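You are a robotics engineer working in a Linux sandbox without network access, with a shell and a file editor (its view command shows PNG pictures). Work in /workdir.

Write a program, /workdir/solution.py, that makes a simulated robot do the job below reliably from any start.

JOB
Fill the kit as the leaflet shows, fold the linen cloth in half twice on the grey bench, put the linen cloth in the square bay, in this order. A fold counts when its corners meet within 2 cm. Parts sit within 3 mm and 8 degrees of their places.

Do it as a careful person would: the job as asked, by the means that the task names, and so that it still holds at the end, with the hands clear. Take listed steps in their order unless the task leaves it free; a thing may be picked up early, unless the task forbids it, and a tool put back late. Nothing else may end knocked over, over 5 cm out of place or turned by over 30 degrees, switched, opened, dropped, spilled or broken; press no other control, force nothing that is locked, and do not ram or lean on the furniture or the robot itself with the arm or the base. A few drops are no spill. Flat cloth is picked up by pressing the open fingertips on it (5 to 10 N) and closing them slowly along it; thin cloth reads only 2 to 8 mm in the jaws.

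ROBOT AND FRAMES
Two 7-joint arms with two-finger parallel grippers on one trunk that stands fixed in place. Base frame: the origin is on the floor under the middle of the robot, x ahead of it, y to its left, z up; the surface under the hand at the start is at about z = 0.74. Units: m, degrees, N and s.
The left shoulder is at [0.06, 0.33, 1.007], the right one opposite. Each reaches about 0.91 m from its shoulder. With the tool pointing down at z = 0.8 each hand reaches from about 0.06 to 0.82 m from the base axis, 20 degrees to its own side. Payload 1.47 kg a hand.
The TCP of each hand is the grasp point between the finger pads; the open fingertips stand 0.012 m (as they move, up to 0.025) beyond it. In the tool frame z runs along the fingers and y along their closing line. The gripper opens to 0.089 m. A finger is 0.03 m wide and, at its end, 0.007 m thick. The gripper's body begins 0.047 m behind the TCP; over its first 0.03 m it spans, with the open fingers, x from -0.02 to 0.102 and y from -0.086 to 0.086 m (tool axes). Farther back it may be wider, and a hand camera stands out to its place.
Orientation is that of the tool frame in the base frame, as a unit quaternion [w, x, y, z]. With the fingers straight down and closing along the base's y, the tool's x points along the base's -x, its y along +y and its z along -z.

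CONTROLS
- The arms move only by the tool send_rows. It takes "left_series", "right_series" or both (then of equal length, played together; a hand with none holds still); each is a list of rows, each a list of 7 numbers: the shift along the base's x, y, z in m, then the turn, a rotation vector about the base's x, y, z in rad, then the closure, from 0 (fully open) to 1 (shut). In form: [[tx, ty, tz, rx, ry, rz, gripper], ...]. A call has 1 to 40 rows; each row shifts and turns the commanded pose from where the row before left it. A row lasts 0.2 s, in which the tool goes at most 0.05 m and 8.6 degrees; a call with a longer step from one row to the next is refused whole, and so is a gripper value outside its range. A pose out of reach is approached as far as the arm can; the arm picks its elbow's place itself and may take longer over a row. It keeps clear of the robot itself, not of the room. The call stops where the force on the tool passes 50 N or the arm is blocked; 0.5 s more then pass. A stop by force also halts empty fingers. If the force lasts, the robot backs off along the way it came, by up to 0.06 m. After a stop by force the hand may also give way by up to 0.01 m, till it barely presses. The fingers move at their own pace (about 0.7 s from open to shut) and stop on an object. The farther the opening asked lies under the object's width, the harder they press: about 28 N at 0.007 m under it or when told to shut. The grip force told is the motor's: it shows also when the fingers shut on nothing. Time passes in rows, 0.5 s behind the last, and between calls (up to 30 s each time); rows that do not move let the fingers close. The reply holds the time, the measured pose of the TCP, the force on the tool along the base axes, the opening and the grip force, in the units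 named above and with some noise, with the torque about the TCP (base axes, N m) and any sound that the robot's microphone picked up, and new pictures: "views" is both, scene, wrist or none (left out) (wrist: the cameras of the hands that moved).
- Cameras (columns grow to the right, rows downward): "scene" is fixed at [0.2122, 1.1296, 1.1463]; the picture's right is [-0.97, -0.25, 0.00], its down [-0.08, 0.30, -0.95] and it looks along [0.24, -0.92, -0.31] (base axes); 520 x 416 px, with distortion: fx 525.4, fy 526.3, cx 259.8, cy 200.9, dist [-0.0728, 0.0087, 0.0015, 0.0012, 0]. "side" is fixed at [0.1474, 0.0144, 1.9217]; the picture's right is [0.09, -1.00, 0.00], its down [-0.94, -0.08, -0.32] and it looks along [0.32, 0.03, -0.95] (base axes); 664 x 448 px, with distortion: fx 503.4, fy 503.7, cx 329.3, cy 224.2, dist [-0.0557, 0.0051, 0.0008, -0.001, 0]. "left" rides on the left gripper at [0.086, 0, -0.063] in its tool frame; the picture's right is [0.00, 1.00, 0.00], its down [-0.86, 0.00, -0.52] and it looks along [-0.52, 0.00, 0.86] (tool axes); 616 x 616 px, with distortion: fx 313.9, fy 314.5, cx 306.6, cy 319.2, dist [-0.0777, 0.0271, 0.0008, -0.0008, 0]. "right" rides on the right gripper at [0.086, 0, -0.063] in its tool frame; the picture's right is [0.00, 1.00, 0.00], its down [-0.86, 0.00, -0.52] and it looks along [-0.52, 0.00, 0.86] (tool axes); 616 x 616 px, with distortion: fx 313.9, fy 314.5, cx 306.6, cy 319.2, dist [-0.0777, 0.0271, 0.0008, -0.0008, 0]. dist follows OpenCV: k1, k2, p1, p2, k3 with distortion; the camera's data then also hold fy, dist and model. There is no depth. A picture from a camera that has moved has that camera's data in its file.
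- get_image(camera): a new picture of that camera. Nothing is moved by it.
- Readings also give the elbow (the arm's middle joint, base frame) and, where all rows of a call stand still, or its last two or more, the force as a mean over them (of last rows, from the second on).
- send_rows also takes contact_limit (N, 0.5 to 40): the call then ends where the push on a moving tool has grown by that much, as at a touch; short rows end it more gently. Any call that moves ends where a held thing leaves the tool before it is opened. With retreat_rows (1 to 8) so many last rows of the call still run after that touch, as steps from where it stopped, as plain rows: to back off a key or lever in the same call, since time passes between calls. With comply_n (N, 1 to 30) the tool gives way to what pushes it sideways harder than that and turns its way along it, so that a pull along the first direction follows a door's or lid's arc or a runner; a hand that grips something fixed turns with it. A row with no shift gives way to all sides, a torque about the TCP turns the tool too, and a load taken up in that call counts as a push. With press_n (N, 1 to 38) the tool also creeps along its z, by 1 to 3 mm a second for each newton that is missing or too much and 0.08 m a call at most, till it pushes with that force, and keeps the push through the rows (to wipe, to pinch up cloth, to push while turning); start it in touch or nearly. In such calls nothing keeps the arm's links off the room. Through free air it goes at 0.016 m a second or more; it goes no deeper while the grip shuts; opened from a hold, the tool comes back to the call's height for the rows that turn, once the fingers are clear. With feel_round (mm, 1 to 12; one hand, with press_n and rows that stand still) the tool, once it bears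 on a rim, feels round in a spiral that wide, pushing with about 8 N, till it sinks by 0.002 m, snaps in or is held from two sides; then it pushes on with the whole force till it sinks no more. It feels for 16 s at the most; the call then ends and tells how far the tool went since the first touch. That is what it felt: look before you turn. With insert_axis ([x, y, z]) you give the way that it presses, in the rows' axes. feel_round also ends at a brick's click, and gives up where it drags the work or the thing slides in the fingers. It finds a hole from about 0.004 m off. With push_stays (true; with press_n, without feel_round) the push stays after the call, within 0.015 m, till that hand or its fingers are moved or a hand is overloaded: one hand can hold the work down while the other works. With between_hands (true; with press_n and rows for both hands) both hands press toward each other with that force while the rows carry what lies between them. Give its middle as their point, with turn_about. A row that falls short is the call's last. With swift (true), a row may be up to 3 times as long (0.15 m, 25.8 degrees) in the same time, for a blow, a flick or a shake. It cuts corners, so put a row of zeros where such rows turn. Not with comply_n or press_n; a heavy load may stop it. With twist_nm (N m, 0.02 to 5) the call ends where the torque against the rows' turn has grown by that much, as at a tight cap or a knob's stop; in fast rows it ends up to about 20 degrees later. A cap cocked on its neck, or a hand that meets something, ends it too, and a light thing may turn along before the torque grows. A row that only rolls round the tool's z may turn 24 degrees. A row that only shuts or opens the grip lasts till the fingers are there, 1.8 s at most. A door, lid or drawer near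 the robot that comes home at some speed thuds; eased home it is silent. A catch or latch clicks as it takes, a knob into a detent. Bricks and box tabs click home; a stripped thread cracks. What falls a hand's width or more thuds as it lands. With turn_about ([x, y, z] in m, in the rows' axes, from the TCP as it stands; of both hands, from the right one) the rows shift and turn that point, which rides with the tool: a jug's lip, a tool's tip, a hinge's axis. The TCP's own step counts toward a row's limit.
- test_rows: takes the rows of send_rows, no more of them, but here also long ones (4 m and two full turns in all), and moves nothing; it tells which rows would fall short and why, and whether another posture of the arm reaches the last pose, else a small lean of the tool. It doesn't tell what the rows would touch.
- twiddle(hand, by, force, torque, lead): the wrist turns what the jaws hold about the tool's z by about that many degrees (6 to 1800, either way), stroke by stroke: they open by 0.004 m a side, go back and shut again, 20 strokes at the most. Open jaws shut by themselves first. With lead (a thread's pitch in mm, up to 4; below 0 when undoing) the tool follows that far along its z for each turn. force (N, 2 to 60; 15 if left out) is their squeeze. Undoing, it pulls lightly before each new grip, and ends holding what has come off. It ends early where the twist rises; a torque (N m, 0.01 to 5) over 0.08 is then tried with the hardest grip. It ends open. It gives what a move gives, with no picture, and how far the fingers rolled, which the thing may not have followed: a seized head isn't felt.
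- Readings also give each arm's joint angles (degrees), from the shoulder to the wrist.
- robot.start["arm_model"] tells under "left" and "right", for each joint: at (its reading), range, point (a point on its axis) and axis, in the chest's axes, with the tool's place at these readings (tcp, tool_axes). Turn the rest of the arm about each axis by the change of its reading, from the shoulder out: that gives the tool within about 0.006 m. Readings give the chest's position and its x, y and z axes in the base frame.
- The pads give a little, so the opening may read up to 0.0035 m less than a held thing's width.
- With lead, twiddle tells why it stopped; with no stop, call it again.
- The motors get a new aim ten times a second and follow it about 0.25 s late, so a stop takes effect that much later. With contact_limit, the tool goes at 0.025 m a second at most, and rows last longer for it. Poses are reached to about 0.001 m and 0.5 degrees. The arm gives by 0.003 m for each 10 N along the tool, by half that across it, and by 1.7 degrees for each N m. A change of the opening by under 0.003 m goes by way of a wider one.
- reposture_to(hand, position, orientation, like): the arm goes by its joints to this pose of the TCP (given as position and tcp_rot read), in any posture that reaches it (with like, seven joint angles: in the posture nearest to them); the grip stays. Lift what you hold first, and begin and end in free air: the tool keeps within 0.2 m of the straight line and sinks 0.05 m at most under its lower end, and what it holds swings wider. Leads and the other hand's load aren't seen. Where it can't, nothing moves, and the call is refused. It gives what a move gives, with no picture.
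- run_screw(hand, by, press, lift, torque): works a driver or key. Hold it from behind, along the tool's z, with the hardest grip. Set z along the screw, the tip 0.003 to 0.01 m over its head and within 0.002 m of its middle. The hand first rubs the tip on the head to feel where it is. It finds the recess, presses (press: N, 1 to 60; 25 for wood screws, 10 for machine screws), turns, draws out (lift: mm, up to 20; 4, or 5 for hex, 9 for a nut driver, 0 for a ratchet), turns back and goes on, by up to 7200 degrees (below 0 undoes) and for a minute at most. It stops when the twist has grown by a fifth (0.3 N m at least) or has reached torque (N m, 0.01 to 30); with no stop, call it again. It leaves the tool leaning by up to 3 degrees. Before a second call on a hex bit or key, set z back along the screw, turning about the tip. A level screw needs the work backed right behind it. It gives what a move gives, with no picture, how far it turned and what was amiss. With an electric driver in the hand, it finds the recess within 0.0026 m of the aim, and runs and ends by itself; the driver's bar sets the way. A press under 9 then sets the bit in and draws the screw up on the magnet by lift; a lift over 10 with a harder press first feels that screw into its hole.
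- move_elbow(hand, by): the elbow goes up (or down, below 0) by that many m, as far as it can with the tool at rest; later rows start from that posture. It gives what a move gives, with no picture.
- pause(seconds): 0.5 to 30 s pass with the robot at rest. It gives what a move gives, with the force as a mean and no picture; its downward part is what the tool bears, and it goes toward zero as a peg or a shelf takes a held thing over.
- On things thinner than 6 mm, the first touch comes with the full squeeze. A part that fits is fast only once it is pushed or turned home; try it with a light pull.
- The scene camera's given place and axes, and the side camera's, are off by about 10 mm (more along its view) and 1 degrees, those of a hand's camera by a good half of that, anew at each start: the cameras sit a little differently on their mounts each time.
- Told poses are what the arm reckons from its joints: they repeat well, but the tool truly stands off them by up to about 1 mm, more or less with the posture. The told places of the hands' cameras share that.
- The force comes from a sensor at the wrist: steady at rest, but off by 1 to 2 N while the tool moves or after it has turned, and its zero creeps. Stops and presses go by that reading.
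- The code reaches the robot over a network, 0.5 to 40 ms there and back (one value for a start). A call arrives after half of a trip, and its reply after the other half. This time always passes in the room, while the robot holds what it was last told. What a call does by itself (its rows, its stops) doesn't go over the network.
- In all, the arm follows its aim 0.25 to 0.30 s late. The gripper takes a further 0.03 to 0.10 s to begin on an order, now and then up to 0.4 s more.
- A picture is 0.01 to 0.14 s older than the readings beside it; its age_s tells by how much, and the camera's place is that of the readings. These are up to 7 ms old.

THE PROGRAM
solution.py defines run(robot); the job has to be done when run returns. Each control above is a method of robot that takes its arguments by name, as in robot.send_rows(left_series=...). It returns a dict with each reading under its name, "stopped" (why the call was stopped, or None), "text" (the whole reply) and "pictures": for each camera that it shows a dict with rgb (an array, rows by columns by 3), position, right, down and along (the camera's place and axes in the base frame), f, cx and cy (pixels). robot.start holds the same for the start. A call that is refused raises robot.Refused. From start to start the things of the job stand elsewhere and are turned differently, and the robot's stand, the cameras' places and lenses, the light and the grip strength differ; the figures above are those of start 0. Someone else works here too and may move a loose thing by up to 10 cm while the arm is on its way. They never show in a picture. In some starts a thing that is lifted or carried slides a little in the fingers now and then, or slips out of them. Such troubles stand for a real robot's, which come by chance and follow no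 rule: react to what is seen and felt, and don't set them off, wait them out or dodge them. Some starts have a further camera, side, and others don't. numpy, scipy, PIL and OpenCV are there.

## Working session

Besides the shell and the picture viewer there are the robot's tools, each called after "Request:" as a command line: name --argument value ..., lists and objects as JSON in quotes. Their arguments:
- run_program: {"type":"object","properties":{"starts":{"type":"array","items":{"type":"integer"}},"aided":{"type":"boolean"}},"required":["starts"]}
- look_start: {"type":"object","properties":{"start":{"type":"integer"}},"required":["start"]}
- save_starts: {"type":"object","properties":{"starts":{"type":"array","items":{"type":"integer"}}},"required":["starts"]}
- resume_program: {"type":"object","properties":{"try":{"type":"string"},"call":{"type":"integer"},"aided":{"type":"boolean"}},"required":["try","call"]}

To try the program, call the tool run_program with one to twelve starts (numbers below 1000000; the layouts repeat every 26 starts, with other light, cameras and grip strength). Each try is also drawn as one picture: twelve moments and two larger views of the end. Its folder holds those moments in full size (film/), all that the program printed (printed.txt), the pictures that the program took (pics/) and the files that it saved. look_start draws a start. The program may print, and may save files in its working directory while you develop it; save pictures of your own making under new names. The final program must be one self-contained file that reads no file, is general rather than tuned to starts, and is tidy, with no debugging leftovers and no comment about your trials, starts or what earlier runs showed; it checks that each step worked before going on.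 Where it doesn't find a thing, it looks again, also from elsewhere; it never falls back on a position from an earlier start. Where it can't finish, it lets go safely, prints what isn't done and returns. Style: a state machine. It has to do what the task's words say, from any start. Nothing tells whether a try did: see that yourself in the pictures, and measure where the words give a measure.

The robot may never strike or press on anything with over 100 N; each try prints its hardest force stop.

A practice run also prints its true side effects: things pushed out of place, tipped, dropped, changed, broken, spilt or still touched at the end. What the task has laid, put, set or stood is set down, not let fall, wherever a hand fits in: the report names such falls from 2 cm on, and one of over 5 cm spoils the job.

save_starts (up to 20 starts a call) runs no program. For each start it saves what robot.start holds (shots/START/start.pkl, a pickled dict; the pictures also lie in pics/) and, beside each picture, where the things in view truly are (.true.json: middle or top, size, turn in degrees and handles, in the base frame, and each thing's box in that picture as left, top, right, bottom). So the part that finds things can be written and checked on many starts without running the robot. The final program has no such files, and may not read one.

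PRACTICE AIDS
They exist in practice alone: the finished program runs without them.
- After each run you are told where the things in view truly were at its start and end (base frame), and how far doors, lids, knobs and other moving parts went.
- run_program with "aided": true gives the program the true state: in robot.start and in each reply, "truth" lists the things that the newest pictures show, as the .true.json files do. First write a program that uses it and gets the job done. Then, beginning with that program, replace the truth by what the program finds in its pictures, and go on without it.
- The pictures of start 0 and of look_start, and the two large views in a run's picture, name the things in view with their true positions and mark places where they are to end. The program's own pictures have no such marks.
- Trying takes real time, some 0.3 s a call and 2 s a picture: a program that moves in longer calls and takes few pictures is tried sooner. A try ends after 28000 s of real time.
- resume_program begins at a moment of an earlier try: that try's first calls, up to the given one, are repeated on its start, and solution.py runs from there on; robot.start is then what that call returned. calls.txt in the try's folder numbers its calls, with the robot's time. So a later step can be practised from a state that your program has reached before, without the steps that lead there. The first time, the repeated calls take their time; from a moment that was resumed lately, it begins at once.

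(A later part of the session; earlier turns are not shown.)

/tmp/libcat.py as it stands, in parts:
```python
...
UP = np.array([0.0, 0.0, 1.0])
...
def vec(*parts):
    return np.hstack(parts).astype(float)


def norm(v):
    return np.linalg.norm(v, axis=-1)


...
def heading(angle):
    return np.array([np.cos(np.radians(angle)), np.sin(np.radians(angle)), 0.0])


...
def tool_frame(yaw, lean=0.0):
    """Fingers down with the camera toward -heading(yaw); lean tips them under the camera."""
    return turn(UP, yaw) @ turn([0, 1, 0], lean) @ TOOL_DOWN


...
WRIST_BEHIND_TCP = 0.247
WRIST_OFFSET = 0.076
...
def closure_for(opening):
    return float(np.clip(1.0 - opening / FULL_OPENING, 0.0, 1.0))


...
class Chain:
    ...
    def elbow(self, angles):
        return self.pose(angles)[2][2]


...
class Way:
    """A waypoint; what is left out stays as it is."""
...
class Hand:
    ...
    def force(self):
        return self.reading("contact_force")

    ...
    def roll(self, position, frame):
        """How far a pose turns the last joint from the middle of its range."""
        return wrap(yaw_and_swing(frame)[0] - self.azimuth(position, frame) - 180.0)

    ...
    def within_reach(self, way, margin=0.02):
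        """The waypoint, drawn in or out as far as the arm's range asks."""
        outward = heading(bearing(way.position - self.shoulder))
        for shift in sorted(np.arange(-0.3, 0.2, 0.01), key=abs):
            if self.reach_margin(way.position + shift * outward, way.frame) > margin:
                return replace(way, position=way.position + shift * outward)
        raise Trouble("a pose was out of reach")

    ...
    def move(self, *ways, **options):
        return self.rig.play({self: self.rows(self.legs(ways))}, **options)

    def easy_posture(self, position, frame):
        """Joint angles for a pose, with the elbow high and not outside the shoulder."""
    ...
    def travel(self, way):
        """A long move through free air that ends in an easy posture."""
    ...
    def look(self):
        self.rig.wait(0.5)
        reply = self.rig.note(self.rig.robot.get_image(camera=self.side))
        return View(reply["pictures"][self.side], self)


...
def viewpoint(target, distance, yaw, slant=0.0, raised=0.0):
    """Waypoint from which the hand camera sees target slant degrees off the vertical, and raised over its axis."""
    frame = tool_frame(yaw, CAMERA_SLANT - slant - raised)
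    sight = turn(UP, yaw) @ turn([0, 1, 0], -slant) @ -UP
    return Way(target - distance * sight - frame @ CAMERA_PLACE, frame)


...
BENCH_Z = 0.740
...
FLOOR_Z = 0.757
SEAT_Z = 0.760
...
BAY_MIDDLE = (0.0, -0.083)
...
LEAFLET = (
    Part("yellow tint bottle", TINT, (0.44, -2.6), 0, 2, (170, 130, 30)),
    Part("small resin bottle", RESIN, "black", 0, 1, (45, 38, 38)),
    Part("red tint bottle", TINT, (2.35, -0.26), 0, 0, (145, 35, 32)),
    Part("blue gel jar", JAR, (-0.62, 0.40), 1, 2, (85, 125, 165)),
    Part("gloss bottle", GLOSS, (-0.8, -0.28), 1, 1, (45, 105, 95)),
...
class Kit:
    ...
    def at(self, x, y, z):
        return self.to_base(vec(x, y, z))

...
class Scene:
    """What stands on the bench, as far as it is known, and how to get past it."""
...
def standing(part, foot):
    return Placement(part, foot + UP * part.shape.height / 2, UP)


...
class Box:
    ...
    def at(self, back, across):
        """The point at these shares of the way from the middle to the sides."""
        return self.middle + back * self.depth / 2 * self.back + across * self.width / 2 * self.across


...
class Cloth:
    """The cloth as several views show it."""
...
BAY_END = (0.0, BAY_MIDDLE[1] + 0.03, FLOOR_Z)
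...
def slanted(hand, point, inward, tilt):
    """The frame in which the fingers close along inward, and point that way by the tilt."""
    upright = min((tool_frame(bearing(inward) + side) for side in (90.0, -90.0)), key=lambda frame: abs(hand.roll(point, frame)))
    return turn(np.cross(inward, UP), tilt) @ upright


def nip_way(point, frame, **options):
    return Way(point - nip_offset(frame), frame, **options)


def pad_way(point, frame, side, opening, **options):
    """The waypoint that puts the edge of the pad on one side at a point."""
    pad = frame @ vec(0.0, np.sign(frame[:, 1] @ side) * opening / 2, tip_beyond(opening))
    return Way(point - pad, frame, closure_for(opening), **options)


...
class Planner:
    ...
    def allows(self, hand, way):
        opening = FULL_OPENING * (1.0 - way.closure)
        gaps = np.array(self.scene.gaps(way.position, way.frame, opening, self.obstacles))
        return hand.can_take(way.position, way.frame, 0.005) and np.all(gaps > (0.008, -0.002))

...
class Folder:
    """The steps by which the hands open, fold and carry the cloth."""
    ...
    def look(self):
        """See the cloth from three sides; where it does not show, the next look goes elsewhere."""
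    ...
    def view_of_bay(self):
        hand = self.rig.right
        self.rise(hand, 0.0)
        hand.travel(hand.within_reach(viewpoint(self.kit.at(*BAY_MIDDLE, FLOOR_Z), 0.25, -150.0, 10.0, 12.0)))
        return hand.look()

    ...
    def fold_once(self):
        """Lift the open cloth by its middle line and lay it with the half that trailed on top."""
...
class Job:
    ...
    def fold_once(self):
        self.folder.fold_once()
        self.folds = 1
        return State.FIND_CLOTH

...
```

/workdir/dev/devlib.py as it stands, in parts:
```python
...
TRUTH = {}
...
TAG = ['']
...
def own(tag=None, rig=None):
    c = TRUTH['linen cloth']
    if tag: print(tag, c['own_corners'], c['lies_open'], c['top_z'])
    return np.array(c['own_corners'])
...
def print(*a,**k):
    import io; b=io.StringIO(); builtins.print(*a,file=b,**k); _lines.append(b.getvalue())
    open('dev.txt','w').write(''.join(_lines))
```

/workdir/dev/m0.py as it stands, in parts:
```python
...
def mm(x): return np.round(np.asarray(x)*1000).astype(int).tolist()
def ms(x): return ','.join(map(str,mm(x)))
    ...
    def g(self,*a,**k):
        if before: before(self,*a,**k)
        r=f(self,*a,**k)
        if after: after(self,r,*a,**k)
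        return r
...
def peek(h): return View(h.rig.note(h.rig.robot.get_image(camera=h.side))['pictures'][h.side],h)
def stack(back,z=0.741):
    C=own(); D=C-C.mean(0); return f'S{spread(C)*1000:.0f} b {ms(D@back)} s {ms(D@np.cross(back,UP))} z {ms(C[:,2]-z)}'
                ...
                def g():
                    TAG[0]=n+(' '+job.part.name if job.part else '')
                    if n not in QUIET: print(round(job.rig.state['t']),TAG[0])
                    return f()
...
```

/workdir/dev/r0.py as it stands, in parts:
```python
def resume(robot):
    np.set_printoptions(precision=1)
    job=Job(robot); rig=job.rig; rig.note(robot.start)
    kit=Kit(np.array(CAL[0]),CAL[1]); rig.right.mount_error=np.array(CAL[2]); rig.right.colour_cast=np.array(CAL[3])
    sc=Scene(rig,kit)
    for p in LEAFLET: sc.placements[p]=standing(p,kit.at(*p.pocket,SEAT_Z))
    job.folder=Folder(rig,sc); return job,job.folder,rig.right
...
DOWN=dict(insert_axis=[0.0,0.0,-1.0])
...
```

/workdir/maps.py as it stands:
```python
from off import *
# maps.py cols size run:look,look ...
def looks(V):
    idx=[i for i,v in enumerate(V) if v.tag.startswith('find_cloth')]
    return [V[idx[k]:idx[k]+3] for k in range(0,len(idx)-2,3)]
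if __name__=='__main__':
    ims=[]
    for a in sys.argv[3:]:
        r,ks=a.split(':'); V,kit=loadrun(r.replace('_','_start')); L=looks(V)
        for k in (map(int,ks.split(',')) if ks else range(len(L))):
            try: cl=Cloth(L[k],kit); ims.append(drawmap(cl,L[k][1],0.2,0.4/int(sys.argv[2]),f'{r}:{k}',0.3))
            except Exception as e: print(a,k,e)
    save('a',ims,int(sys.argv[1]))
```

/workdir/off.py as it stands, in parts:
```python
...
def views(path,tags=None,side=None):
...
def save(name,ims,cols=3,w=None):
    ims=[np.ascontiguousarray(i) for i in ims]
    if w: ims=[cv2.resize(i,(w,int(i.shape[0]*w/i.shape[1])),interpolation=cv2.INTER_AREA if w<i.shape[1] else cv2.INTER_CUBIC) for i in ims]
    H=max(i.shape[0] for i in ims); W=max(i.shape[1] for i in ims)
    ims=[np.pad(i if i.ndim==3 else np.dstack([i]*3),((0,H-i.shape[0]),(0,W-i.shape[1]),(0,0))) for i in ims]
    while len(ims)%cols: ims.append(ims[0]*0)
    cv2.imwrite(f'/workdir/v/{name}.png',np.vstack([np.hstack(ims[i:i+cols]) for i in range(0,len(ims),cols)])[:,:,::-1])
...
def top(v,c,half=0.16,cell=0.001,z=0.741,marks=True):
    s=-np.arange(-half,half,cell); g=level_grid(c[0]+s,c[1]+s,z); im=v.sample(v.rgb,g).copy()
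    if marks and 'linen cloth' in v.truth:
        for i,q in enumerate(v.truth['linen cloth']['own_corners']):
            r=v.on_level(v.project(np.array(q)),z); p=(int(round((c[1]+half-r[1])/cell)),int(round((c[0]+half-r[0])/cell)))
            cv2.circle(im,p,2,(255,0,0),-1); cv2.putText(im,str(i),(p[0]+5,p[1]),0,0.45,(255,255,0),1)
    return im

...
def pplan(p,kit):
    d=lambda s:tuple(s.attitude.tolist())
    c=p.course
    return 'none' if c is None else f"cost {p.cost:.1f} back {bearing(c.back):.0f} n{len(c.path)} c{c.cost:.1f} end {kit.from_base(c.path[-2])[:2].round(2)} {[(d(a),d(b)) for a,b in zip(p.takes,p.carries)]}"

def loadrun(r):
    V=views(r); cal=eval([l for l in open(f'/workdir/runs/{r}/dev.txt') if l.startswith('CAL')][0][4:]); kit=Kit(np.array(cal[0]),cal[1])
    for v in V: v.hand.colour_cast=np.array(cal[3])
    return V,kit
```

View /workdir/v/a.png

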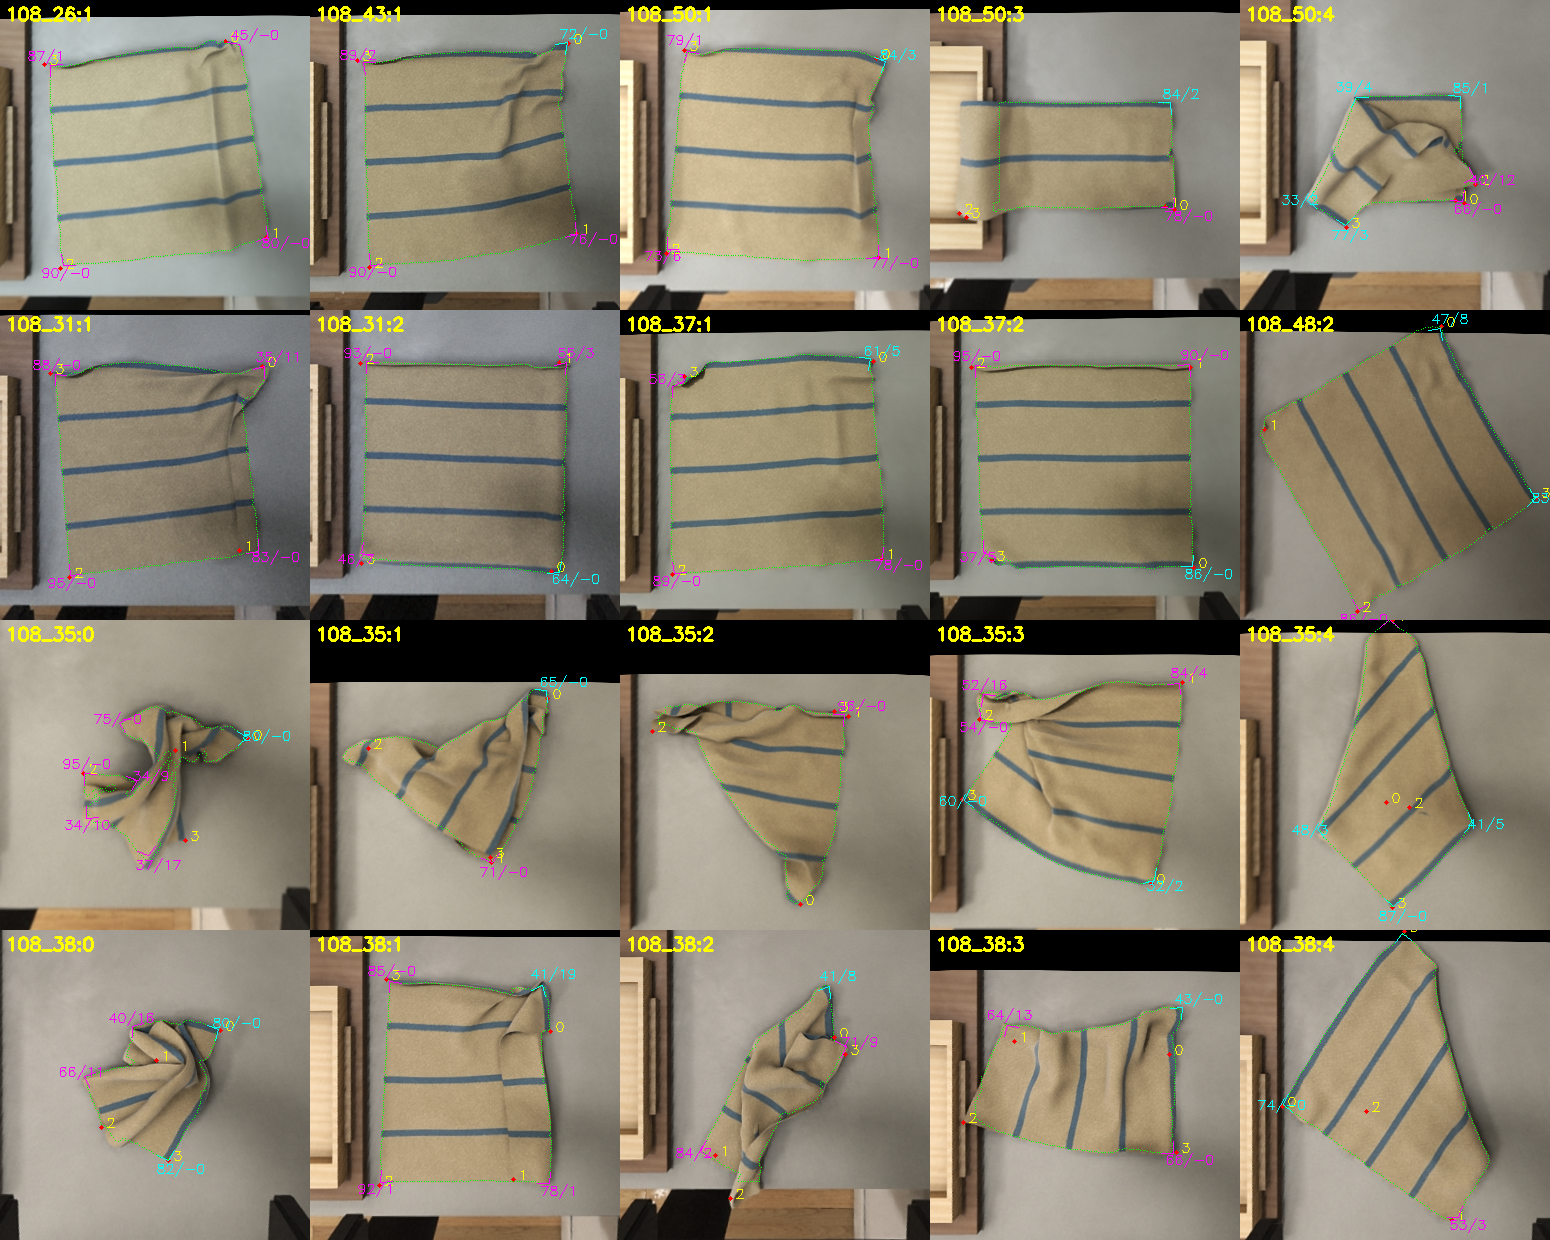

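View /workdir/runs/108_start28/film.png

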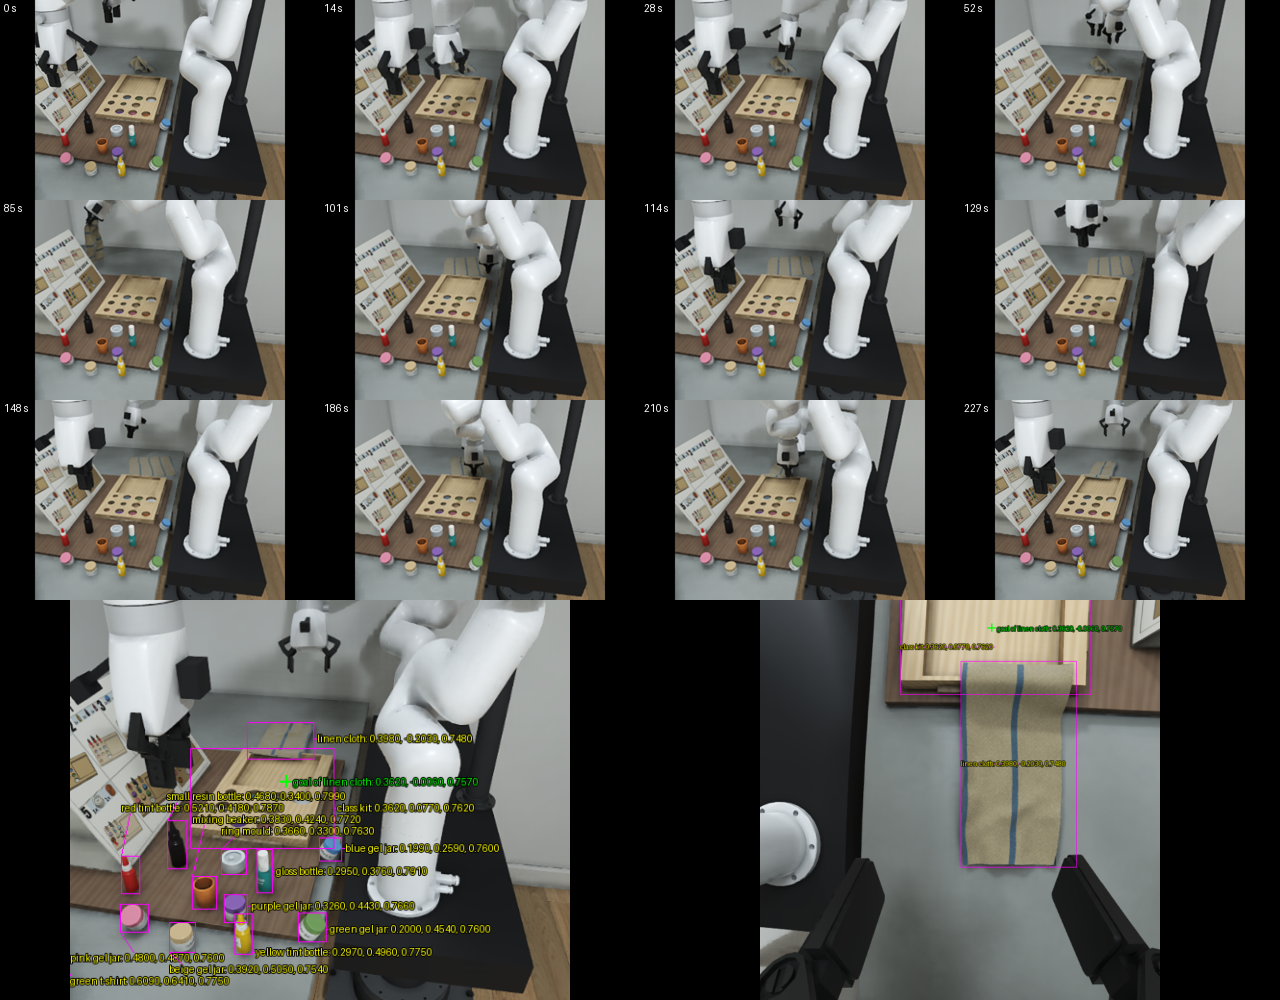

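```bash
cd /workdir; tail -22 runs/108_start28/calls.txt | tr '\n' ';'; grep '!' runs/108_start28/dev.txt; grep '!' runs/108_start42/dev.txt; ls runs/108_start28; cat > /tmp/o.py <<'E'
from off import *
for v in views('108_start28')[-7:]:
    s=v.rig.state; print(v.tag,s['t'],s['right_position'],s['right_elbow'],s['right_joint angles'])
E
./py /tmp/o.py; sed -n '/^class Scene/,$p' src/f_plan.py | head -90
```

```text
80 164.5 s send_rows;81 166.6 s reposture_to;82 169.4 s send_rows;83 170.3 s send_rows;84 171.4 s pause;85 171.4 s get_image;86 174.2 s send_rows;87 185.6 s send_rows;88 187.4 s send_rows;89 192.0 s send_rows;90 197.9 s send_rows;91 199.7 s send_rows;92 204.3 s send_rows;93 210.1 s send_rows;94 215.3 s send_rows;95 216.9 s send_rows;96 218.7 s send_rows;97 219.7 s send_rows;98 222.0 s reposture_to;99 224.2 s send_rows;100 225.4 s send_rows;101 226.7 s reposture_to;  ! 215.3 ['the right forearm leant on something, up to 98 N', 'hardest press of base, trunk or arm so far: 96 N', 'stopped in row 6 (right hand): the arm was blocked (forearm on something outside); the commanded pose is now the measured one']
  ! 216.9 ['hardest press of base, trunk or arm so far: 96 N']
  ! 218.7 ['hardest press of base, trunk or arm so far: 96 N']
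  ! 219.7 ['hardest press of base, trunk or arm so far: 96 N']
  ! 222.0 ['hardest press of base, trunk or arm so far: 96 N']
  ! 224.2 ['hardest press of base, trunk or arm so far: 96 N']
  ! 225.4 ['hardest press of base, trunk or arm so far: 96 N']
  ! 226.7 ['the right forearm leant on something, up to 18 N', 'hardest press of base, trunk or arm so far: 96 N', 'stopped (right hand): the arm was blocked; the commanded pose is now the measured one']
  ! 104.5 ['stopped in row 11 (left hand): the force on the tool passed its limit at 50 N (the readings are from after the stop); the commanded pose is now the measured one']
calls.txt
dev.txt
film
film.png
log.pkl
pics
printed.txt
solution.py
find_cloth 115.2 [0.3777, -0.3031, 0.9797] [-0.0479, -0.264, 1.2761] [-22.7, -34.5, 21.3, 143.9, 16.9, 68.3, -81.1]
find_cloth 118.5 [0.3785, -0.3046, 0.9804] [-0.0599, -0.2702, 1.2729] [-18.8, -36.1, 20.0, 145.7, 13.0, 65.4, -7.1]
find_cloth 121.9 [0.3776, -0.3057, 0.9801] [-0.05, -0.279, 1.279] [-16.4, -33.4, 19.9, 143.6, 7.6, 67.3, 67.6]
find_cloth 151.8 [0.3671, -0.3043, 0.9802] [-0.061, -0.277, 1.2739] [-16.0, -35.8, 19.9, 145.1, 8.2, 68.1, 67.6]
find_cloth 155.1 [0.3683, -0.3033, 0.9802] [-0.0709, -0.2641, 1.2659] [-19.6, -38.8, 20.8, 147.2, 14.3, 66.4, -8.1]
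find_cloth 158.5 [0.3673, -0.3019, 0.9801] [-0.06, -0.2659, 1.2719] [-20.7, -36.5, 19.6, 145.4, 16.5, 69.1, -80.5]
fold_once 171.4 [0.3886, -0.406, 0.8484] [0.0719, -0.3341, 1.3041] [-20.6, -7.7, 0.9, 145.8, 15.6, 51.9, -136.7]
class Scene:
    """What stands on the bench, as far as it is known, and how to get past it."""

    def __init__(self, rig, kit):
        self.kit, self.placements = kit, {}
        sheet = [kit.at(np.interp(z, (BOARD_Z, LEAFLET_TOP), LEAFLET_X) + back, y, z)
                 for y in np.linspace(*LEAFLET_Y, 22) for z in np.linspace(BOARD_Z, LEAFLET_TOP, 18)
                 for back in (-0.005, 0.015)]
        pedestals = [vec(hand.shoulder[:2], z) + PEDESTAL_RADIUS * circle(16)
                     for hand in (rig.left, rig.right) for z in np.arange(0.75, 1.08, 0.025)]
        wall = [kit.at(x, BENCH_END - 0.005, z) for x in np.arange(-0.3, 0.5, 0.025) for z in np.arange(0.75, 1.4, 0.025)]
        self.fixtures = np.vstack([sheet, *pedestals, wall])

    def obstacles(self, without=None):
        return np.vstack([self.fixtures, *(p.skin() for p in self.placements.values() if p.part != without)])

    def gaps(self, position, frame, opening, obstacles):
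        """The gripper's distance from the obstacles' points, and from the ground."""
        boxes = gripper_boxes(opening)
        local = (obstacles - position) @ frame
        local = local[np.all(abs(local - (0.02, 0.0, -0.1)) < (0.12, 0.13, 0.17), 1)][:, None]
        outside = norm(np.maximum(np.maximum(boxes[:, 0] - local, local - boxes[:, 1]), 0.0))
        points = gripper_points(position, frame, opening)
        return outside.min(initial=0.03), np.min(points[:, 2] - self.kit.surface(points, 0.002))

    def best_approach(self, hand, grip, placement, openings, shunned=()):
        """Cost, tool pose and opening of the best way to stand with a grip at a placement."""
        level = unit(np.cross(UP, placement.axis)) if placement.tilt > 5.0 else heading(0.0)
        obstacles, best = self.obstacles(without=placement.part), (np.inf, None, None, None)
        for spin in range(0, 360, 180 if placement.tilt > 70.0 else 15):
            position, frame = grip.tool_pose(placement, turn(placement.axis, spin) @ level)
            reach = min(hand.reach_margin(position + lift * UP, frame) for lift in (0.0, APPROACH))
            roll, lean = abs(hand.roll(position, frame)), angle_between(frame[:, 2], -UP)
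            if reach < 0.003 or roll > 150.0 or lean > 62.0:
                continue
            effort = (roll / 150.0) ** 4 + 0.3 * roll / 150.0 + 2.0 * ramp(reach, 0.04, 0.0) + lean / 60.0
            effort += sum(3.0 for other in shunned if norm(to_rotvec(frame @ other.T)) < 0.6)
            for narrower, opening in enumerate(openings):
                if effort < best[0]:
                    gaps = np.array([self.gaps(position + lift * UP, frame, opening, obstacles)
                                     for lift in (0.0, 0.015, 0.03)]).min(0)
                    cost = effort + 0.6 * narrower + 4.0 * ramp(gaps[0], 0.012, 0.0) ** 2
                    if gaps[0] > 0.001 and gaps[1] > 0.001 and cost < best[0]:
                        best = cost, position, frame, opening
        return best

    def plan_move(self, hand, source, targets, shunned):
        """The grip, the tool's pose and opening at the source, and the target of the best move.

        Targets come with what speaks against each."""
        width, best = 2 * source.part.shape.radius, (np.inf,)
        for drawback, grip in possible_grips(source.part):
            if drawback > best[0] - 0.5:
                break
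            cost, *pick = self.best_approach(hand, grip, source, (width + 0.018, width + 0.009), shunned)
            for objection, target in targets:
                if drawback + cost + objection < best[0]:
                    total = drawback + cost + objection + self.best_approach(hand, grip, target, [width + RELEASE_GAP])[0]
                    best = min(best, (total, grip, *pick, target), key=lambda plan: plan[0])
        if best[0] == np.inf:
            raise Trouble(f"no way to grip the {source.part.name}")
        return best[1:]

    def is_free(self, hand, position, frame, opening, obstacles, grip=None):
        """Whether a pose is in reach, and the hand with what it holds well clear of everything."""
        if hand.reach_margin(position, frame) < 0.0 or min(self.gaps(position, frame, opening, obstacles)) < BERTH:
            return False
        if grip is None:
            return True
        points = grip.held(position, frame).skin()[::3]
        near = obstacles[norm(obstacles - position) < 0.12]
        return min(np.min(points[:, 2] - self.kit.surface(points, 0.01)),
                   norm(near[:, None] - points).min(initial=1.0)) > BERTH

    def route(self, hand, goal, grip=None):
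        """Waypoints that lead up, across and down to the goal, as low as is safe."""
        obstacles = self.obstacles(without=grip and grip.part)
        halfway = (hand.position + goal.position) / 2
        detour = halfway + 0.12 * heading(bearing(halfway - hand.shoulder))
        for lift, vias in itertools.product(np.arange(0.0, 0.2, 0.015), ([], [detour])):
            z = max(hand.position[2], goal.position[2]) + lift
            ways = [Way(vec(hand.position[:2], z)), Way(), *(Way(vec(via[:2], z), step=0.03) for via in vias),
                    Way(vec(goal.position[:2], z), goal.frame, goal.closure, step=0.03), Way()]
            legs = hand.legs(ways)
            if all(self.is_free(hand, position, frame, hand.opening if grip else FULL_OPENING * (1.0 - row[6]),
                                obstacles, grip) for row, position, frame in hand.rows(legs)[legs[0][2]:]):
                return [*ways, goal]
        raise Trouble("no free route")

    def viewpoints(self, hand, target, distance, count, without=None):
```

```bash
cd /workdir; cat > /tmp/o.py <<'E'
from off import *
from maps import looks
import libcat
def folder(r,k):
    V,kit=loadrun(r); L=looks(V)[k]; rig=L[-1].rig; sc=Scene(rig,kit)
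    for p in LEAFLET: sc.placements[p]=standing(p,kit.at(*p.pocket,SEAT_Z))
    Folder.view_of_bay=lambda s:None
    F=Folder(rig,sc); F.cloth=Cloth(L,kit); return F
class Got(Exception): pass
def grab(s,plan): raise Got(plan)
Folder.pinch=grab
def span(h,w):
    along=w.frame[:,2]; arm=w.position-WRIST_BEHIND_TCP*along-h.shoulder; ahead=arm@along
    return np.hypot(ahead,norm(arm-ahead*along)-WRIST_OFFSET), norm(arm[:2])
if __name__=='__main__':
  for r,k,b in (('108_start28',2,12),('105_start23',3,12),('108_start29',2,180)):
    F=folder(r,k); F.back=heading(b)
    try: F.fold_once()
    except Got as g: p=g.args[0]
    print(r,pplan(p,F.kit)); c=p.carries[1]; h=c.hand
    for w in c.ways:
        a=h.easy_posture(w.position,w.frame); print('  ',w.position.round(3),np.round(span(h,w),3),round(h.roll(w.position,w.frame)),None if a is None else (a.round(),h.chain.elbow(a).round(2)))
  print(h.chain.limits)
E
cp /tmp/o.py offf.py; ./py /tmp/o.py
```

```text
108_start28 cost 2.4 back 0 n17 c1.1 end [-0.02 -0.28] [((180, 0, 0), (180, 0, 0)), ((0, 0, 15), (0, 0, 30))]
   [ 0.607 -0.389  0.917] [0.38  0.449] 125 (array([   2.,   10.,  -20.,  125.,   75.,   45., -175.]), array([ 0.11, -0.33,  1.3 ]))
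   [ 0.587 -0.389  0.877] [0.358 0.431] 126 None
   [ 0.525 -0.389  0.857] [0.328 0.402] 125 (array([  -0.,    6.,  -20.,  137.,   68.,   44., -172.]), array([ 0.09, -0.33,  1.3 ]))
   [ 0.463 -0.389  0.833] [0.303 0.378] 125 (array([ -22.,    2.,    0.,  144.,   56.,   44., -162.]), array([ 0.07, -0.33,  1.3 ]))
   [ 0.402 -0.389  0.807] [0.281 0.356] 124 (array([ -25.,   -0.,    0.,  149.,   46.,   46., -155.]), array([ 0.06, -0.33,  1.3 ]))
   [ 0.365 -0.389  0.787] [0.269 0.343] 123 (array([ -26.,    0.,    0.,  152.,   41.,   46., -151.]), array([ 0.06, -0.33,  1.3 ]))
   [ 0.356 -0.39   0.779] [0.275 0.348] 122 (array([ -27.,    2.,    0.,  151.,   37.,   47., -148.]), array([ 0.07, -0.34,  1.3 ]))
   [ 0.341 -0.39   0.772] [0.262 0.335] 123 (array([ -28.,    2.,    0.,  154.,   38.,   46., -150.]), array([ 0.07, -0.33,  1.3 ]))
   [ 0.607 -0.321  0.917] [0.36  0.425] 117 (array([  -8.,    6.,    0.,  129.,   78.,   36., -173.]), array([ 0.09, -0.33,  1.3 ]))
   [ 0.587 -0.321  0.877] [0.337 0.406] 118 None
   [ 0.525 -0.321  0.857] [0.303 0.376] 116 (array([  -9.,    3.,    0.,  141.,   74.,   36., -170.]), array([ 0.07, -0.33,  1.3 ]))
   [ 0.463 -0.322  0.833] [0.275 0.35 ] 115 (array([ -10.,   -2.,    0.,  148.,   63.,   38., -159.]), array([ 0.05, -0.33,  1.3 ]))
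   [ 0.402 -0.322  0.807] [0.25  0.326] 114 (array([ -13.,   -4.,    0.,  154.,   53.,   41., -150.]), array([ 0.04, -0.33,  1.3 ]))
   [ 0.365 -0.322  0.787] [0.237 0.313] 113 (array([ -14.,   -4.,    0.,  158.,   49.,   42., -147.]), array([ 0.04, -0.33,  1.3 ]))
   [ 0.355 -0.322  0.779] [0.243 0.318] 112 (array([ -14.,   -2.,    0.,  157.,   46.,   43., -143.]), array([ 0.05, -0.33,  1.3 ]))
   [ 0.34  -0.322  0.772] [0.229 0.304] 113 (array([ -14.,   -2.,    0.,  159.,   47.,   42., -145.]), array([ 0.05, -0.33,  1.3 ]))
   [ 0.3   -0.322  0.769] [0.193 0.267] 116 (array([ -17.,   -8.,    0.,  167.,   46.,   41., -148.]), array([ 0.02, -0.32,  1.3 ]))
105_start23 cost 2.4 back -0 n17 c1.1 end [-0.02 -0.28] [((180, 0, 0), (180, 0, 0)), ((0, 0, 15), (0, 0, 30))]
   [ 0.606 -0.394  0.917] [0.381 0.449] 126 (array([   1.,   10.,  -20.,  125.,   74.,   46., -175.]), array([ 0.11, -0.33,  1.3 ]))
   [ 0.586 -0.394  0.877] [0.359 0.431] 127 None
   [ 0.524 -0.394  0.857] [0.329 0.403] 126 (array([  -1.,    6.,  -20.,  137.,   68.,   44., -173.]), array([ 0.09, -0.33,  1.3 ]))
   [ 0.462 -0.394  0.833] [0.304 0.379] 125 (array([ -23.,    2.,    0.,  143.,   55.,   44., -162.]), array([ 0.07, -0.33,  1.3 ]))
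   [ 0.401 -0.394  0.807] [0.282 0.357] 124 (array([ -26.,    0.,    0.,  149.,   46.,   46., -155.]), array([ 0.06, -0.33,  1.3 ]))
   [ 0.364 -0.394  0.787] [0.271 0.345] 124 (array([ -27.,    1.,    0.,  152.,   40.,   47., -152.]), array([ 0.06, -0.33,  1.3 ]))
   [ 0.355 -0.394  0.779] [0.276 0.349] 122 (array([ -27.,    2.,    0.,  151.,   37.,   48., -148.]), array([ 0.07, -0.34,  1.3 ]))
   [ 0.34  -0.394  0.772] [0.264 0.337] 124 (array([ -28.,    2.,    0.,  154.,   37.,   46., -150.]), array([ 0.07, -0.33,  1.3 ]))
   [ 0.606 -0.33   0.917] [0.361 0.427] 118 (array([  11.,    7.,  -20.,  129.,   79.,   38., -173.]), array([ 0.09, -0.32,  1.3 ]))
   [ 0.586 -0.33   0.877] [0.338 0.408] 119 None
   [ 0.524 -0.33   0.857] [0.305 0.378] 117 (array([ -10.,    3.,    0.,  141.,   73.,   36., -170.]), array([ 0.07, -0.33,  1.3 ]))
   [ 0.462 -0.33   0.833] [0.277 0.352] 116 (array([ -12.,   -2.,    0.,  148.,   62.,   39., -159.]), array([ 0.05, -0.33,  1.3 ]))
   [ 0.401 -0.33   0.807] [0.252 0.328] 115 (array([ -14.,   -4.,    0.,  154.,   52.,   41., -151.]), array([ 0.04, -0.33,  1.3 ]))
   [ 0.364 -0.33   0.787] [0.239 0.315] 114 (array([ -15.,   -4.,    0.,  157.,   48.,   42., -147.]), array([ 0.04, -0.33,  1.3 ]))
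   [ 0.355 -0.33   0.779] [0.245 0.32 ] 113 (array([ -16.,   -2.,    0.,  157.,   45.,   43., -144.]), array([ 0.05, -0.33,  1.3 ]))
   [ 0.34  -0.33   0.772] [0.232 0.306] 114 (array([ -16.,   -2.,    0.,  159.,   46.,   42., -146.]), array([ 0.05, -0.33,  1.3 ]))
   [ 0.3   -0.33   0.769] [0.196 0.27 ] 117 (array([ -19.,   -8.,    0.,  166.,   45.,   42., -148.]), array([ 0.02, -0.32,  1.3 ]))
108_start29 cost 0.1 back -180 n11 c0.0 end [ 0.02 -0.28] [((0, 0, 0), (0, 0, 0)), ((0, 0, 0), (0, 0, 0))]
   [ 0.226 -0.495  0.938] [0.304 0.316] 122 (array([ -32.,  -28.,    0.,  147.,  -13.,   82., -118.]), array([-0.06, -0.26,  1.27]))
   [ 0.226 -0.495  0.813] [0.252 0.316] 122 (array([ -34.,  -12.,    0.,  158.,  -16.,   57., -112.]), array([ 0.01, -0.3 ,  1.29]))
   [ 0.382 -0.494  0.79 ] [0.307 0.381] 116 (array([ -26.,    2.,    0.,  147.,   -4.,   35., -113.]), array([ 0.07, -0.34,  1.3 ]))
   [ 0.415 -0.494  0.775] [0.316 0.391] 115 (array([  -4.,    8.,  -20.,  145.,    6.,   27., -119.]), array([ 0.1 , -0.33,  1.3 ]))
   [ 0.43  -0.494  0.768] [0.329 0.405] 114 (array([  -3.,   11.,  -20.,  143.,    9.,   27., -120.]), array([ 0.12, -0.33,  1.29]))
   [ 0.225 -0.432  0.938] [0.286 0.288] 111 (array([ -21.,  -34.,    0.,  151.,   -9.,   86., -109.]), array([-0.09, -0.27,  1.25]))
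   [ 0.225 -0.432  0.813] [0.227 0.288] 111 (array([ -22.,  -18.,    0.,  163.,  -11.,   59., -105.]), array([-0.03, -0.3 ,  1.29]))
   [ 0.382 -0.432  0.79 ] [0.285 0.358] 107 (array([ -17.,   -1.,    0.,  152.,   -3.,   35., -105.]), array([ 0.05, -0.33,  1.3 ]))
   [ 0.415 -0.431  0.775] [0.294 0.369] 106 (array([   5.,    4.,  -20.,  150.,    3.,   26., -109.]), array([ 0.08, -0.33,  1.3 ]))
   [ 0.43  -0.431  0.768] [0.308 0.384] 105 (array([   6.,    8.,  -20.,  147.,    6.,   26., -110.]), array([ 0.1 , -0.33,  1.3 ]))
   [ 0.47  -0.431  0.765] [0.346 0.422] 104 (array([   7.,   14.,  -20.,  139.,   11.,   28., -112.]), array([ 0.13, -0.32,  1.29]))
[[-175. -116. -175.   -3. -175.  -95. -175.]
 [ 175.  118.  175.  181.  175.  178.  175.]]
```

```bash
cd /workdir; awk '$2>95 && $2<125' runs/108_start29/calls.txt | tr '\n' ';'
cat > dev/r17.py <<'E'
def zs(tag,R,shot=True):
    if shot: peek(R)
    C=own(); print(f'  {tag} F{R.force[2]:.0f} z',ms(C[:,2]-0.741),'c3',ms(C[3,:2]-C0[3,:2]),'c0',ms(C[0,:2]-C0[0,:2]),'top',mm(TRUTH['linen cloth']['top_z']-0.741))
def close(R,p,yaw,slant=45):
    R.travel(R.within_reach(viewpoint(p,0.15,yaw,slant,0.0))); R.look()
@guarded
def run(robot):
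    global C0
    job,F,R=resume(robot); TAG[0]='x'; R.look(); C0=own(); zs('start',R,False)
    c=vec(C0[3,:2],BENCH_Z)
    close(R,c,-150,40); close(R,c,-90,40); close(R,vec(C0[0,:2],BENCH_Z),-150,40)
    out=heading(0); fr=min([tool_frame(s) for s in (90,-90)],key=lambda f:abs(R.roll(c,f)))
    p=c-0.013*heading(90)
    R.travel(nip_way(p-0.03*out+0.1*UP,fr)); R.move(Way(closure=closure_for(0.002)))
    R.move(nip_way(p-0.03*out+0.004*UP,fr,step=0.015),Way(rows=2),nip_way(p+0.008*out+0.004*UP,fr,step=0.004),Way(rows=3)); zs('swept',R)
    R.move(Way(R.position+0.05*UP),Way(rows=3)); zs('up',R)
    R.move(nip_way(p-0.03*out+0.05*UP,fr),nip_way(p-0.03*out+0.004*UP,fr,step=0.015),Way(rows=2),nip_way(p+0.0*out+0.004*UP,fr,step=0.004))
    R.move(Way(rows=12),press_n=8,**DOWN); zs('pressed',R)
    R.move(Way(R.position+0.05*UP,step=0.01),Way(rows=3)); zs('up',R)
    R.move(Way(closure=0.0)); close(R,c,-150,40); zs('later',R,False)
E
./rs 108_start29 dev/r17.py
```

```text
42 101.4 s send_rows;43 102.5 s send_rows;44 104.9 s reposture_to;45 107.9 s send_rows;46 109.2 s send_rows;47 110.8 s reposture_to;48 111.8 s pause;49 111.8 s get_image;50 114.1 s reposture_to;51 115.1 s pause;52 115.1 s get_image;53 117.4 s reposture_to;54 118.4 s pause;55 118.4 s get_image;56 121.0 s send_rows;57 122.8 s reposture_to;58 124.8 s send_rows;
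```

Request:
resume_program --try "108_start29" --call 55 --aided true

```text
start 29: the program ran to its end; ended at 158 s after 30 calls; force stops 0; side effects: none; picture: runs/109_start29/film.png
truly, at the start (base frame, m): green gel jar middle [0.311, 0.324, 0.766], turned 144.0 degrees; blue gel jar middle [0.331, 0.238, 0.766], turned 96.0 degrees; pink gel jar middle [0.483, 0.316, 0.766], turned 51.0 degrees; purple gel jar middle [0.407, 0.348, 0.766], turned -18.0 degrees; beige gel jar middle [0.496, 0.244, 0.766], turned -16.0 degrees; ring mould middle [0.39, 0.219, 0.763], turned 73.0 degrees; mixing beaker middle [0.34, 0.441, 0.76], turned 170.0 degrees; gloss bottle middle [0.407, 0.296, 0.791], turned -19.0 degrees; yellow tint bottle middle [0.413, 0.409, 0.775], turned 42.0 degrees; red tint bottle middle [0.297, 0.393, 0.775], turned 82.0 degrees; small resin bottle middle [0.535, 0.36, 0.799], turned -96.0 degrees; linen cloth middle [0.424, -0.382, 0.754], its own corners [[0.455, -0.489, 0.741], [0.435, -0.408, 0.741], [0.386, -0.292, 0.741], [0.324, -0.336, 0.741]], 25% lying open; grey bench top [0.635, 0.105, 0.74], turned -90.0 degrees; square bay top [0.412, -0.106, 0.757], turned -90.0 degrees; class kit middle [0.412, -0.023, 0.762], turned -90.0 degrees; kit board middle [0.53, 0.075, 0.75], turned -90.0 degrees
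truly, at the end (base frame, m): green gel jar middle [0.311, 0.324, 0.766], turned 144.0 degrees; blue gel jar middle [0.331, 0.238, 0.766], turned 96.0 degrees; pink gel jar middle [0.483, 0.316, 0.766], turned 51.0 degrees; purple gel jar middle [0.407, 0.348, 0.766], turned -18.0 degrees; beige gel jar middle [0.496, 0.244, 0.766], turned -16.0 degrees; ring mould middle [0.39, 0.219, 0.763], turned 73.0 degrees; mixing beaker middle [0.34, 0.441, 0.76], turned 170.0 degrees; gloss bottle middle [0.407, 0.296, 0.791], turned -19.0 degrees; yellow tint bottle middle [0.413, 0.409, 0.775], turned 42.0 degrees; red tint bottle middle [0.297, 0.393, 0.775], turned 82.0 degrees; small resin bottle middle [0.535, 0.36, 0.799], turned -96.0 degrees; linen cloth middle [0.413, -0.38, 0.741], its own corners [[0.546, -0.516, 0.741], [0.285, -0.514, 0.741], [0.273, -0.241, 0.741], [0.547, -0.247, 0.749]], 95% lying open; grey bench top [0.635, 0.105, 0.74], turned -90.0 degrees; square bay top [0.412, -0.106, 0.757], turned -90.0 degrees; class kit middle [0.412, -0.023, 0.762], turned -90.0 degrees; kit board middle [0.53, 0.075, 0.75], turned -90.0 degrees
```

```bash
cd /workdir; r=$(ls -d runs/109*); cat $r/dev.txt; cat > /tmp/o.py <<E
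from off import *
V=[v for v in views('${r#runs/}') if v.tag=='x'][1:]
save('a',[cv2.resize(v.rgb[170:470,160:460],None,fx=1.3,fy=1.3,interpolation=cv2.INTER_CUBIC) for v in V[:3]+V[-1:]],4)
E
./py /tmp/o.py
```

```text
  start F-1 z 0,0,0,14 c3 0,0 c0 0,0 top 14
  swept F-0 z 0,0,0,3 c3 17,0 c0 0,0 top 12
  up F-0 z 0,0,0,9 c3 12,0 c0 0,0 top 13
  pressed F7 z 0,0,0,-1 c3 18,0 c0 0,-1 top 12
  up F-0 z 0,0,0,8 c3 15,0 c0 0,-1 top 12
  later F-1 z 0,0,0,8 c3 15,0 c0 0,-1 top 12
```

View /workdir/v/a.png

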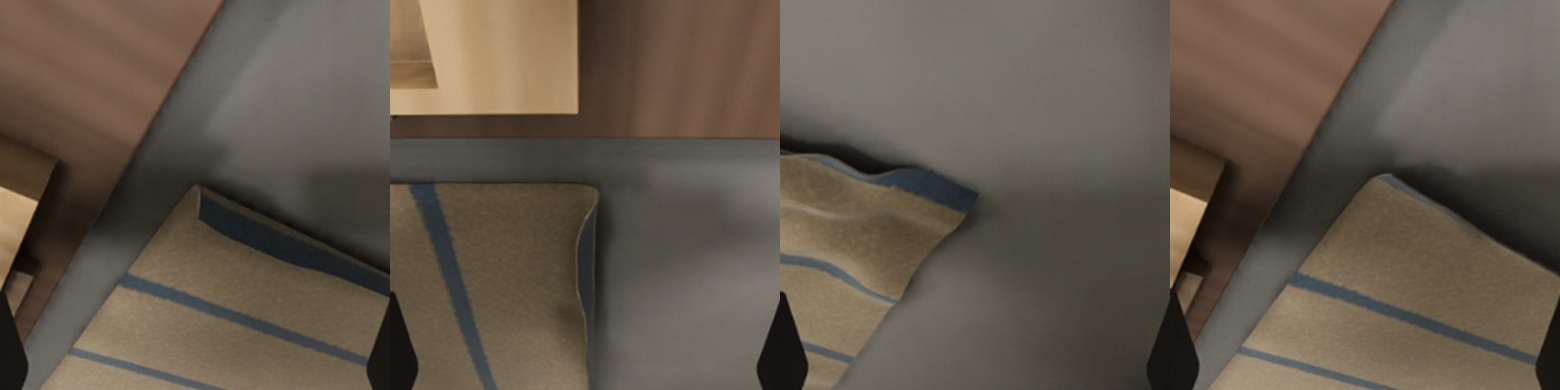

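```bash
cd /workdir; tail -9 runs/108_start47/calls.txt | tr '\n' ';'; tail -9 runs/108_start29/calls.txt | tr '\n' ';'; sed -n '/^LEAFLET = /,/^$/p' src/d_kit.py
cat >> dev/r0.py <<'E'
Folder.__init__=(lambda f: lambda s,rig,sc: (setattr(s,'view_of_bay',lambda:None),f(s,rig,sc),delattr(s,'view_of_bay'))[0])(Folder.__init__)
E
cat > dev/r18.py <<'E'
def show(tag,R,z=0.758):
    peek(R); print(f'  {tag} {R.opening*1000:.1f} F{R.force[1]:.0f},{R.force[2]:.0f}',stack(heading(-90),z),'mid',mm(own().mean(0)[1]-KIT.middle[1]),'top',mm(TRUTH['linen cloth']['top_z']-z))
def iron(F,front=0.038,o0=0.055,o1=0.08,force=6.0,fixed=0.0):
    R=F.rig.right; back=heading(F.kit.yaw-90); end=F.kit.at(*BAY_END); fr=slanted(R,end,back,0.0); p=end-front*back+0.006*UP
    w=pad_way(p,fr,-back,o0,step=0.008); print('allows',F.planner.allows(R,w))
    R.travel(Way(w.position+0.1*UP,fr)); R.move(Way(w.position+0.03*UP,closure=w.closure,rows=3),w)
    R.move(Way(rows=8),press_n=force,**DOWN); show('pressed',R)
    for o in np.linspace(o0,o1,3)[1:]:
        d=(o-R.opening)/2*(1-fixed)*back
        R.move(Way(R.position+d,closure=closure_for(o),rows=4),Way(rows=1),press_n=force,**DOWN); show('',R)
    R.move(Way(R.position+0.08*UP,step=0.01)); show('free',R)
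@guarded
def run(robot):
    global KIT
    job,F,R=resume(robot); KIT=F.kit; show('start',R)
    for a in ARG: iron(F,**a)
    F.view_of_bay()
E
./rs 108_start47 dev/r18.py "ARG=[dict(),dict(force=9.0)]"
```

```text
140 307.7 s send_rows;141 310.3 s send_rows;142 310.3 s get_image;143 314.8 s send_rows;144 314.8 s get_image;145 315.8 s send_rows;146 317.4 s reposture_to;147 318.4 s pause;148 318.5 s get_image;140 295.6 s send_rows;141 298.2 s send_rows;142 298.2 s get_image;143 302.6 s send_rows;144 302.6 s get_image;145 304.2 s send_rows;146 306.1 s reposture_to;147 307.1 s pause;148 307.1 s get_image;LEAFLET = (
    Part("yellow tint bottle", TINT, (0.44, -2.6), 0, 2, (170, 130, 30)),
    Part("small resin bottle", RESIN, "black", 0, 1, (45, 38, 38)),
    Part("red tint bottle", TINT, (2.35, -0.26), 0, 0, (145, 35, 32)),
    Part("blue gel jar", JAR, (-0.62, 0.40), 1, 2, (85, 125, 165)),
    Part("gloss bottle", GLOSS, (-0.8, -0.28), 1, 1, (45, 105, 95)),
    Part("purple gel jar", JAR, (0.60, 0.92), 1, 0, (120, 75, 145)),
    Part("green gel jar", JAR, (-0.39, -0.95), 2, 2, (100, 130, 65)),
    Part("beige gel jar", JAR, (0.24, -0.48), 2, 1, (160, 130, 90)),
    Part("pink gel jar", JAR, (0.77, 0.21), 2, 0, (180, 95, 110)),
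    Part("ring mould", MOULD, "white", 3, 2, (160, 150, 140)),
    Part("mixing beaker", BEAKER, (1.45, -1.85), 3, 0, (160, 85, 35)),
)
```

Request:
resume_program --try "108_start47" --call 145 --aided true

```text
start 47: the program ran to its end; ended at 342 s after 25 calls; force stops 0; side effects: none; picture: runs/110_start47/film.png
truly, at the start (base frame, m): green gel jar middle [0.644, 0.496, 0.754], turned -174.0 degrees; blue gel jar middle [0.329, 0.461, 0.766], turned -38.0 degrees; pink gel jar middle [0.488, 0.314, 0.766], turned -154.0 degrees; purple gel jar middle [0.604, 0.304, 0.766], turned -77.0 degrees; beige gel jar middle [0.426, 0.374, 0.766], turned -90.0 degrees; ring mould middle [0.567, 0.364, 0.763], turned -88.0 degrees; mixing beaker middle [0.422, 0.539, 0.76], turned 174.0 degrees; gloss bottle middle [0.535, 0.419, 0.791], turned 83.0 degrees; yellow tint bottle middle [0.3, 0.389, 0.775], turned -49.0 degrees; red tint bottle middle [0.48, 0.406, 0.787], turned 2.0 degrees; small resin bottle middle [0.537, 0.523, 0.787], turned -135.0 degrees; linen cloth middle [0.521, -0.241, 0.758], its own corners [[0.597, -0.328, 0.741], [0.545, -0.248, 0.741], [0.478, -0.158, 0.74], [0.406, -0.265, 0.742]], 28% lying open; grey bench top [0.685, 0.205, 0.74], turned -90.0 degrees; square bay top [0.462, -0.006, 0.757], turned -90.0 degrees; class kit middle [0.462, 0.077, 0.762], turned -90.0 degrees; kit board middle [0.58, 0.175, 0.75], turned -90.0 degrees
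truly, at the end (base frame, m): green gel jar middle [0.644, 0.496, 0.754], turned -174.0 degrees; blue gel jar middle [0.329, 0.461, 0.766], turned -38.0 degrees; pink gel jar middle [0.488, 0.314, 0.766], turned -154.0 degrees; purple gel jar middle [0.604, 0.304, 0.766], turned -77.0 degrees; beige gel jar middle [0.426, 0.374, 0.766], turned -90.0 degrees; ring mould middle [0.567, 0.364, 0.763], turned -88.0 degrees; mixing beaker middle [0.422, 0.539, 0.76], turned 174.0 degrees; gloss bottle middle [0.535, 0.419, 0.791], turned 83.0 degrees; yellow tint bottle middle [0.3, 0.389, 0.775], turned -49.0 degrees; red tint bottle middle [0.48, 0.406, 0.787], turned 2.0 degrees; small resin bottle middle [0.537, 0.523, 0.787], turned -135.0 degrees; linen cloth middle [0.46, -0.029, 0.761], its own corners [[0.395, -0.094, 0.758], [0.396, -0.092, 0.758], [0.396, -0.094, 0.759], [0.398, -0.085, 0.77]], 23% lying open; grey bench top [0.685, 0.205, 0.74], turned -90.0 degrees; square bay top [0.462, -0.005, 0.757], turned -90.0 degrees; class kit middle [0.462, 0.078, 0.762], turned -90.0 degrees; kit board middle [0.58, 0.175, 0.75], turned -90.0 degrees
```

```bash
cd /workdir; r=$(ls -d runs/110*); cat $r/dev.txt; cat > /tmp/o.py <<E
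from off import *
V=views('${r#runs/}'); V0,kit=loadrun('108_start47'); c=kit.at(*BAY_MIDDLE,FLOOR_Z)
save('a',[top(v,c,0.11,0.0006,0.762) for v in (V0[-1],V[-1])],4)
E
./py /tmp/o.py
```

```text
  start 88.6 F0,-0 S20 b 5,2,6,-12 s 0,0,0,0 z 0,1,1,12 mid -142 top 26
allows True
  pressed 55.3 F0,5 S20 b 5,2,6,-12 s 0,0,0,0 z 0,1,1,12 mid -142 top 26
   67.9 F1,4 S20 b 4,1,5,-11 s 1,0,0,0 z -1,0,1,12 mid -149 top 23
   81.2 F2,4 S21 b 4,2,5,-12 s 1,-1,1,-1 z -1,0,1,12 mid -161 top 21
  free 80.5 F0,1 S19 b 4,1,5,-11 s 0,-1,0,0 z 0,1,2,12 mid -162 top 21
allows True
  pressed 56.0 F-1,9 S19 b 4,1,5,-11 s 1,0,0,0 z 0,1,2,12 mid -162 top 15
   68.9 F1,7 S19 b 4,2,5,-10 s 1,-1,1,-1 z -1,0,1,12 mid -167 top 15
   81.2 F2,7 S12 b 2,0,2,-5 s 1,0,0,0 z -1,0,1,9 mid -169 top 15
  free 80.1 F0,0 S15 b 3,1,3,-6 s 1,0,0,-2 z 0,0,1,12 mid -169 top 19
```

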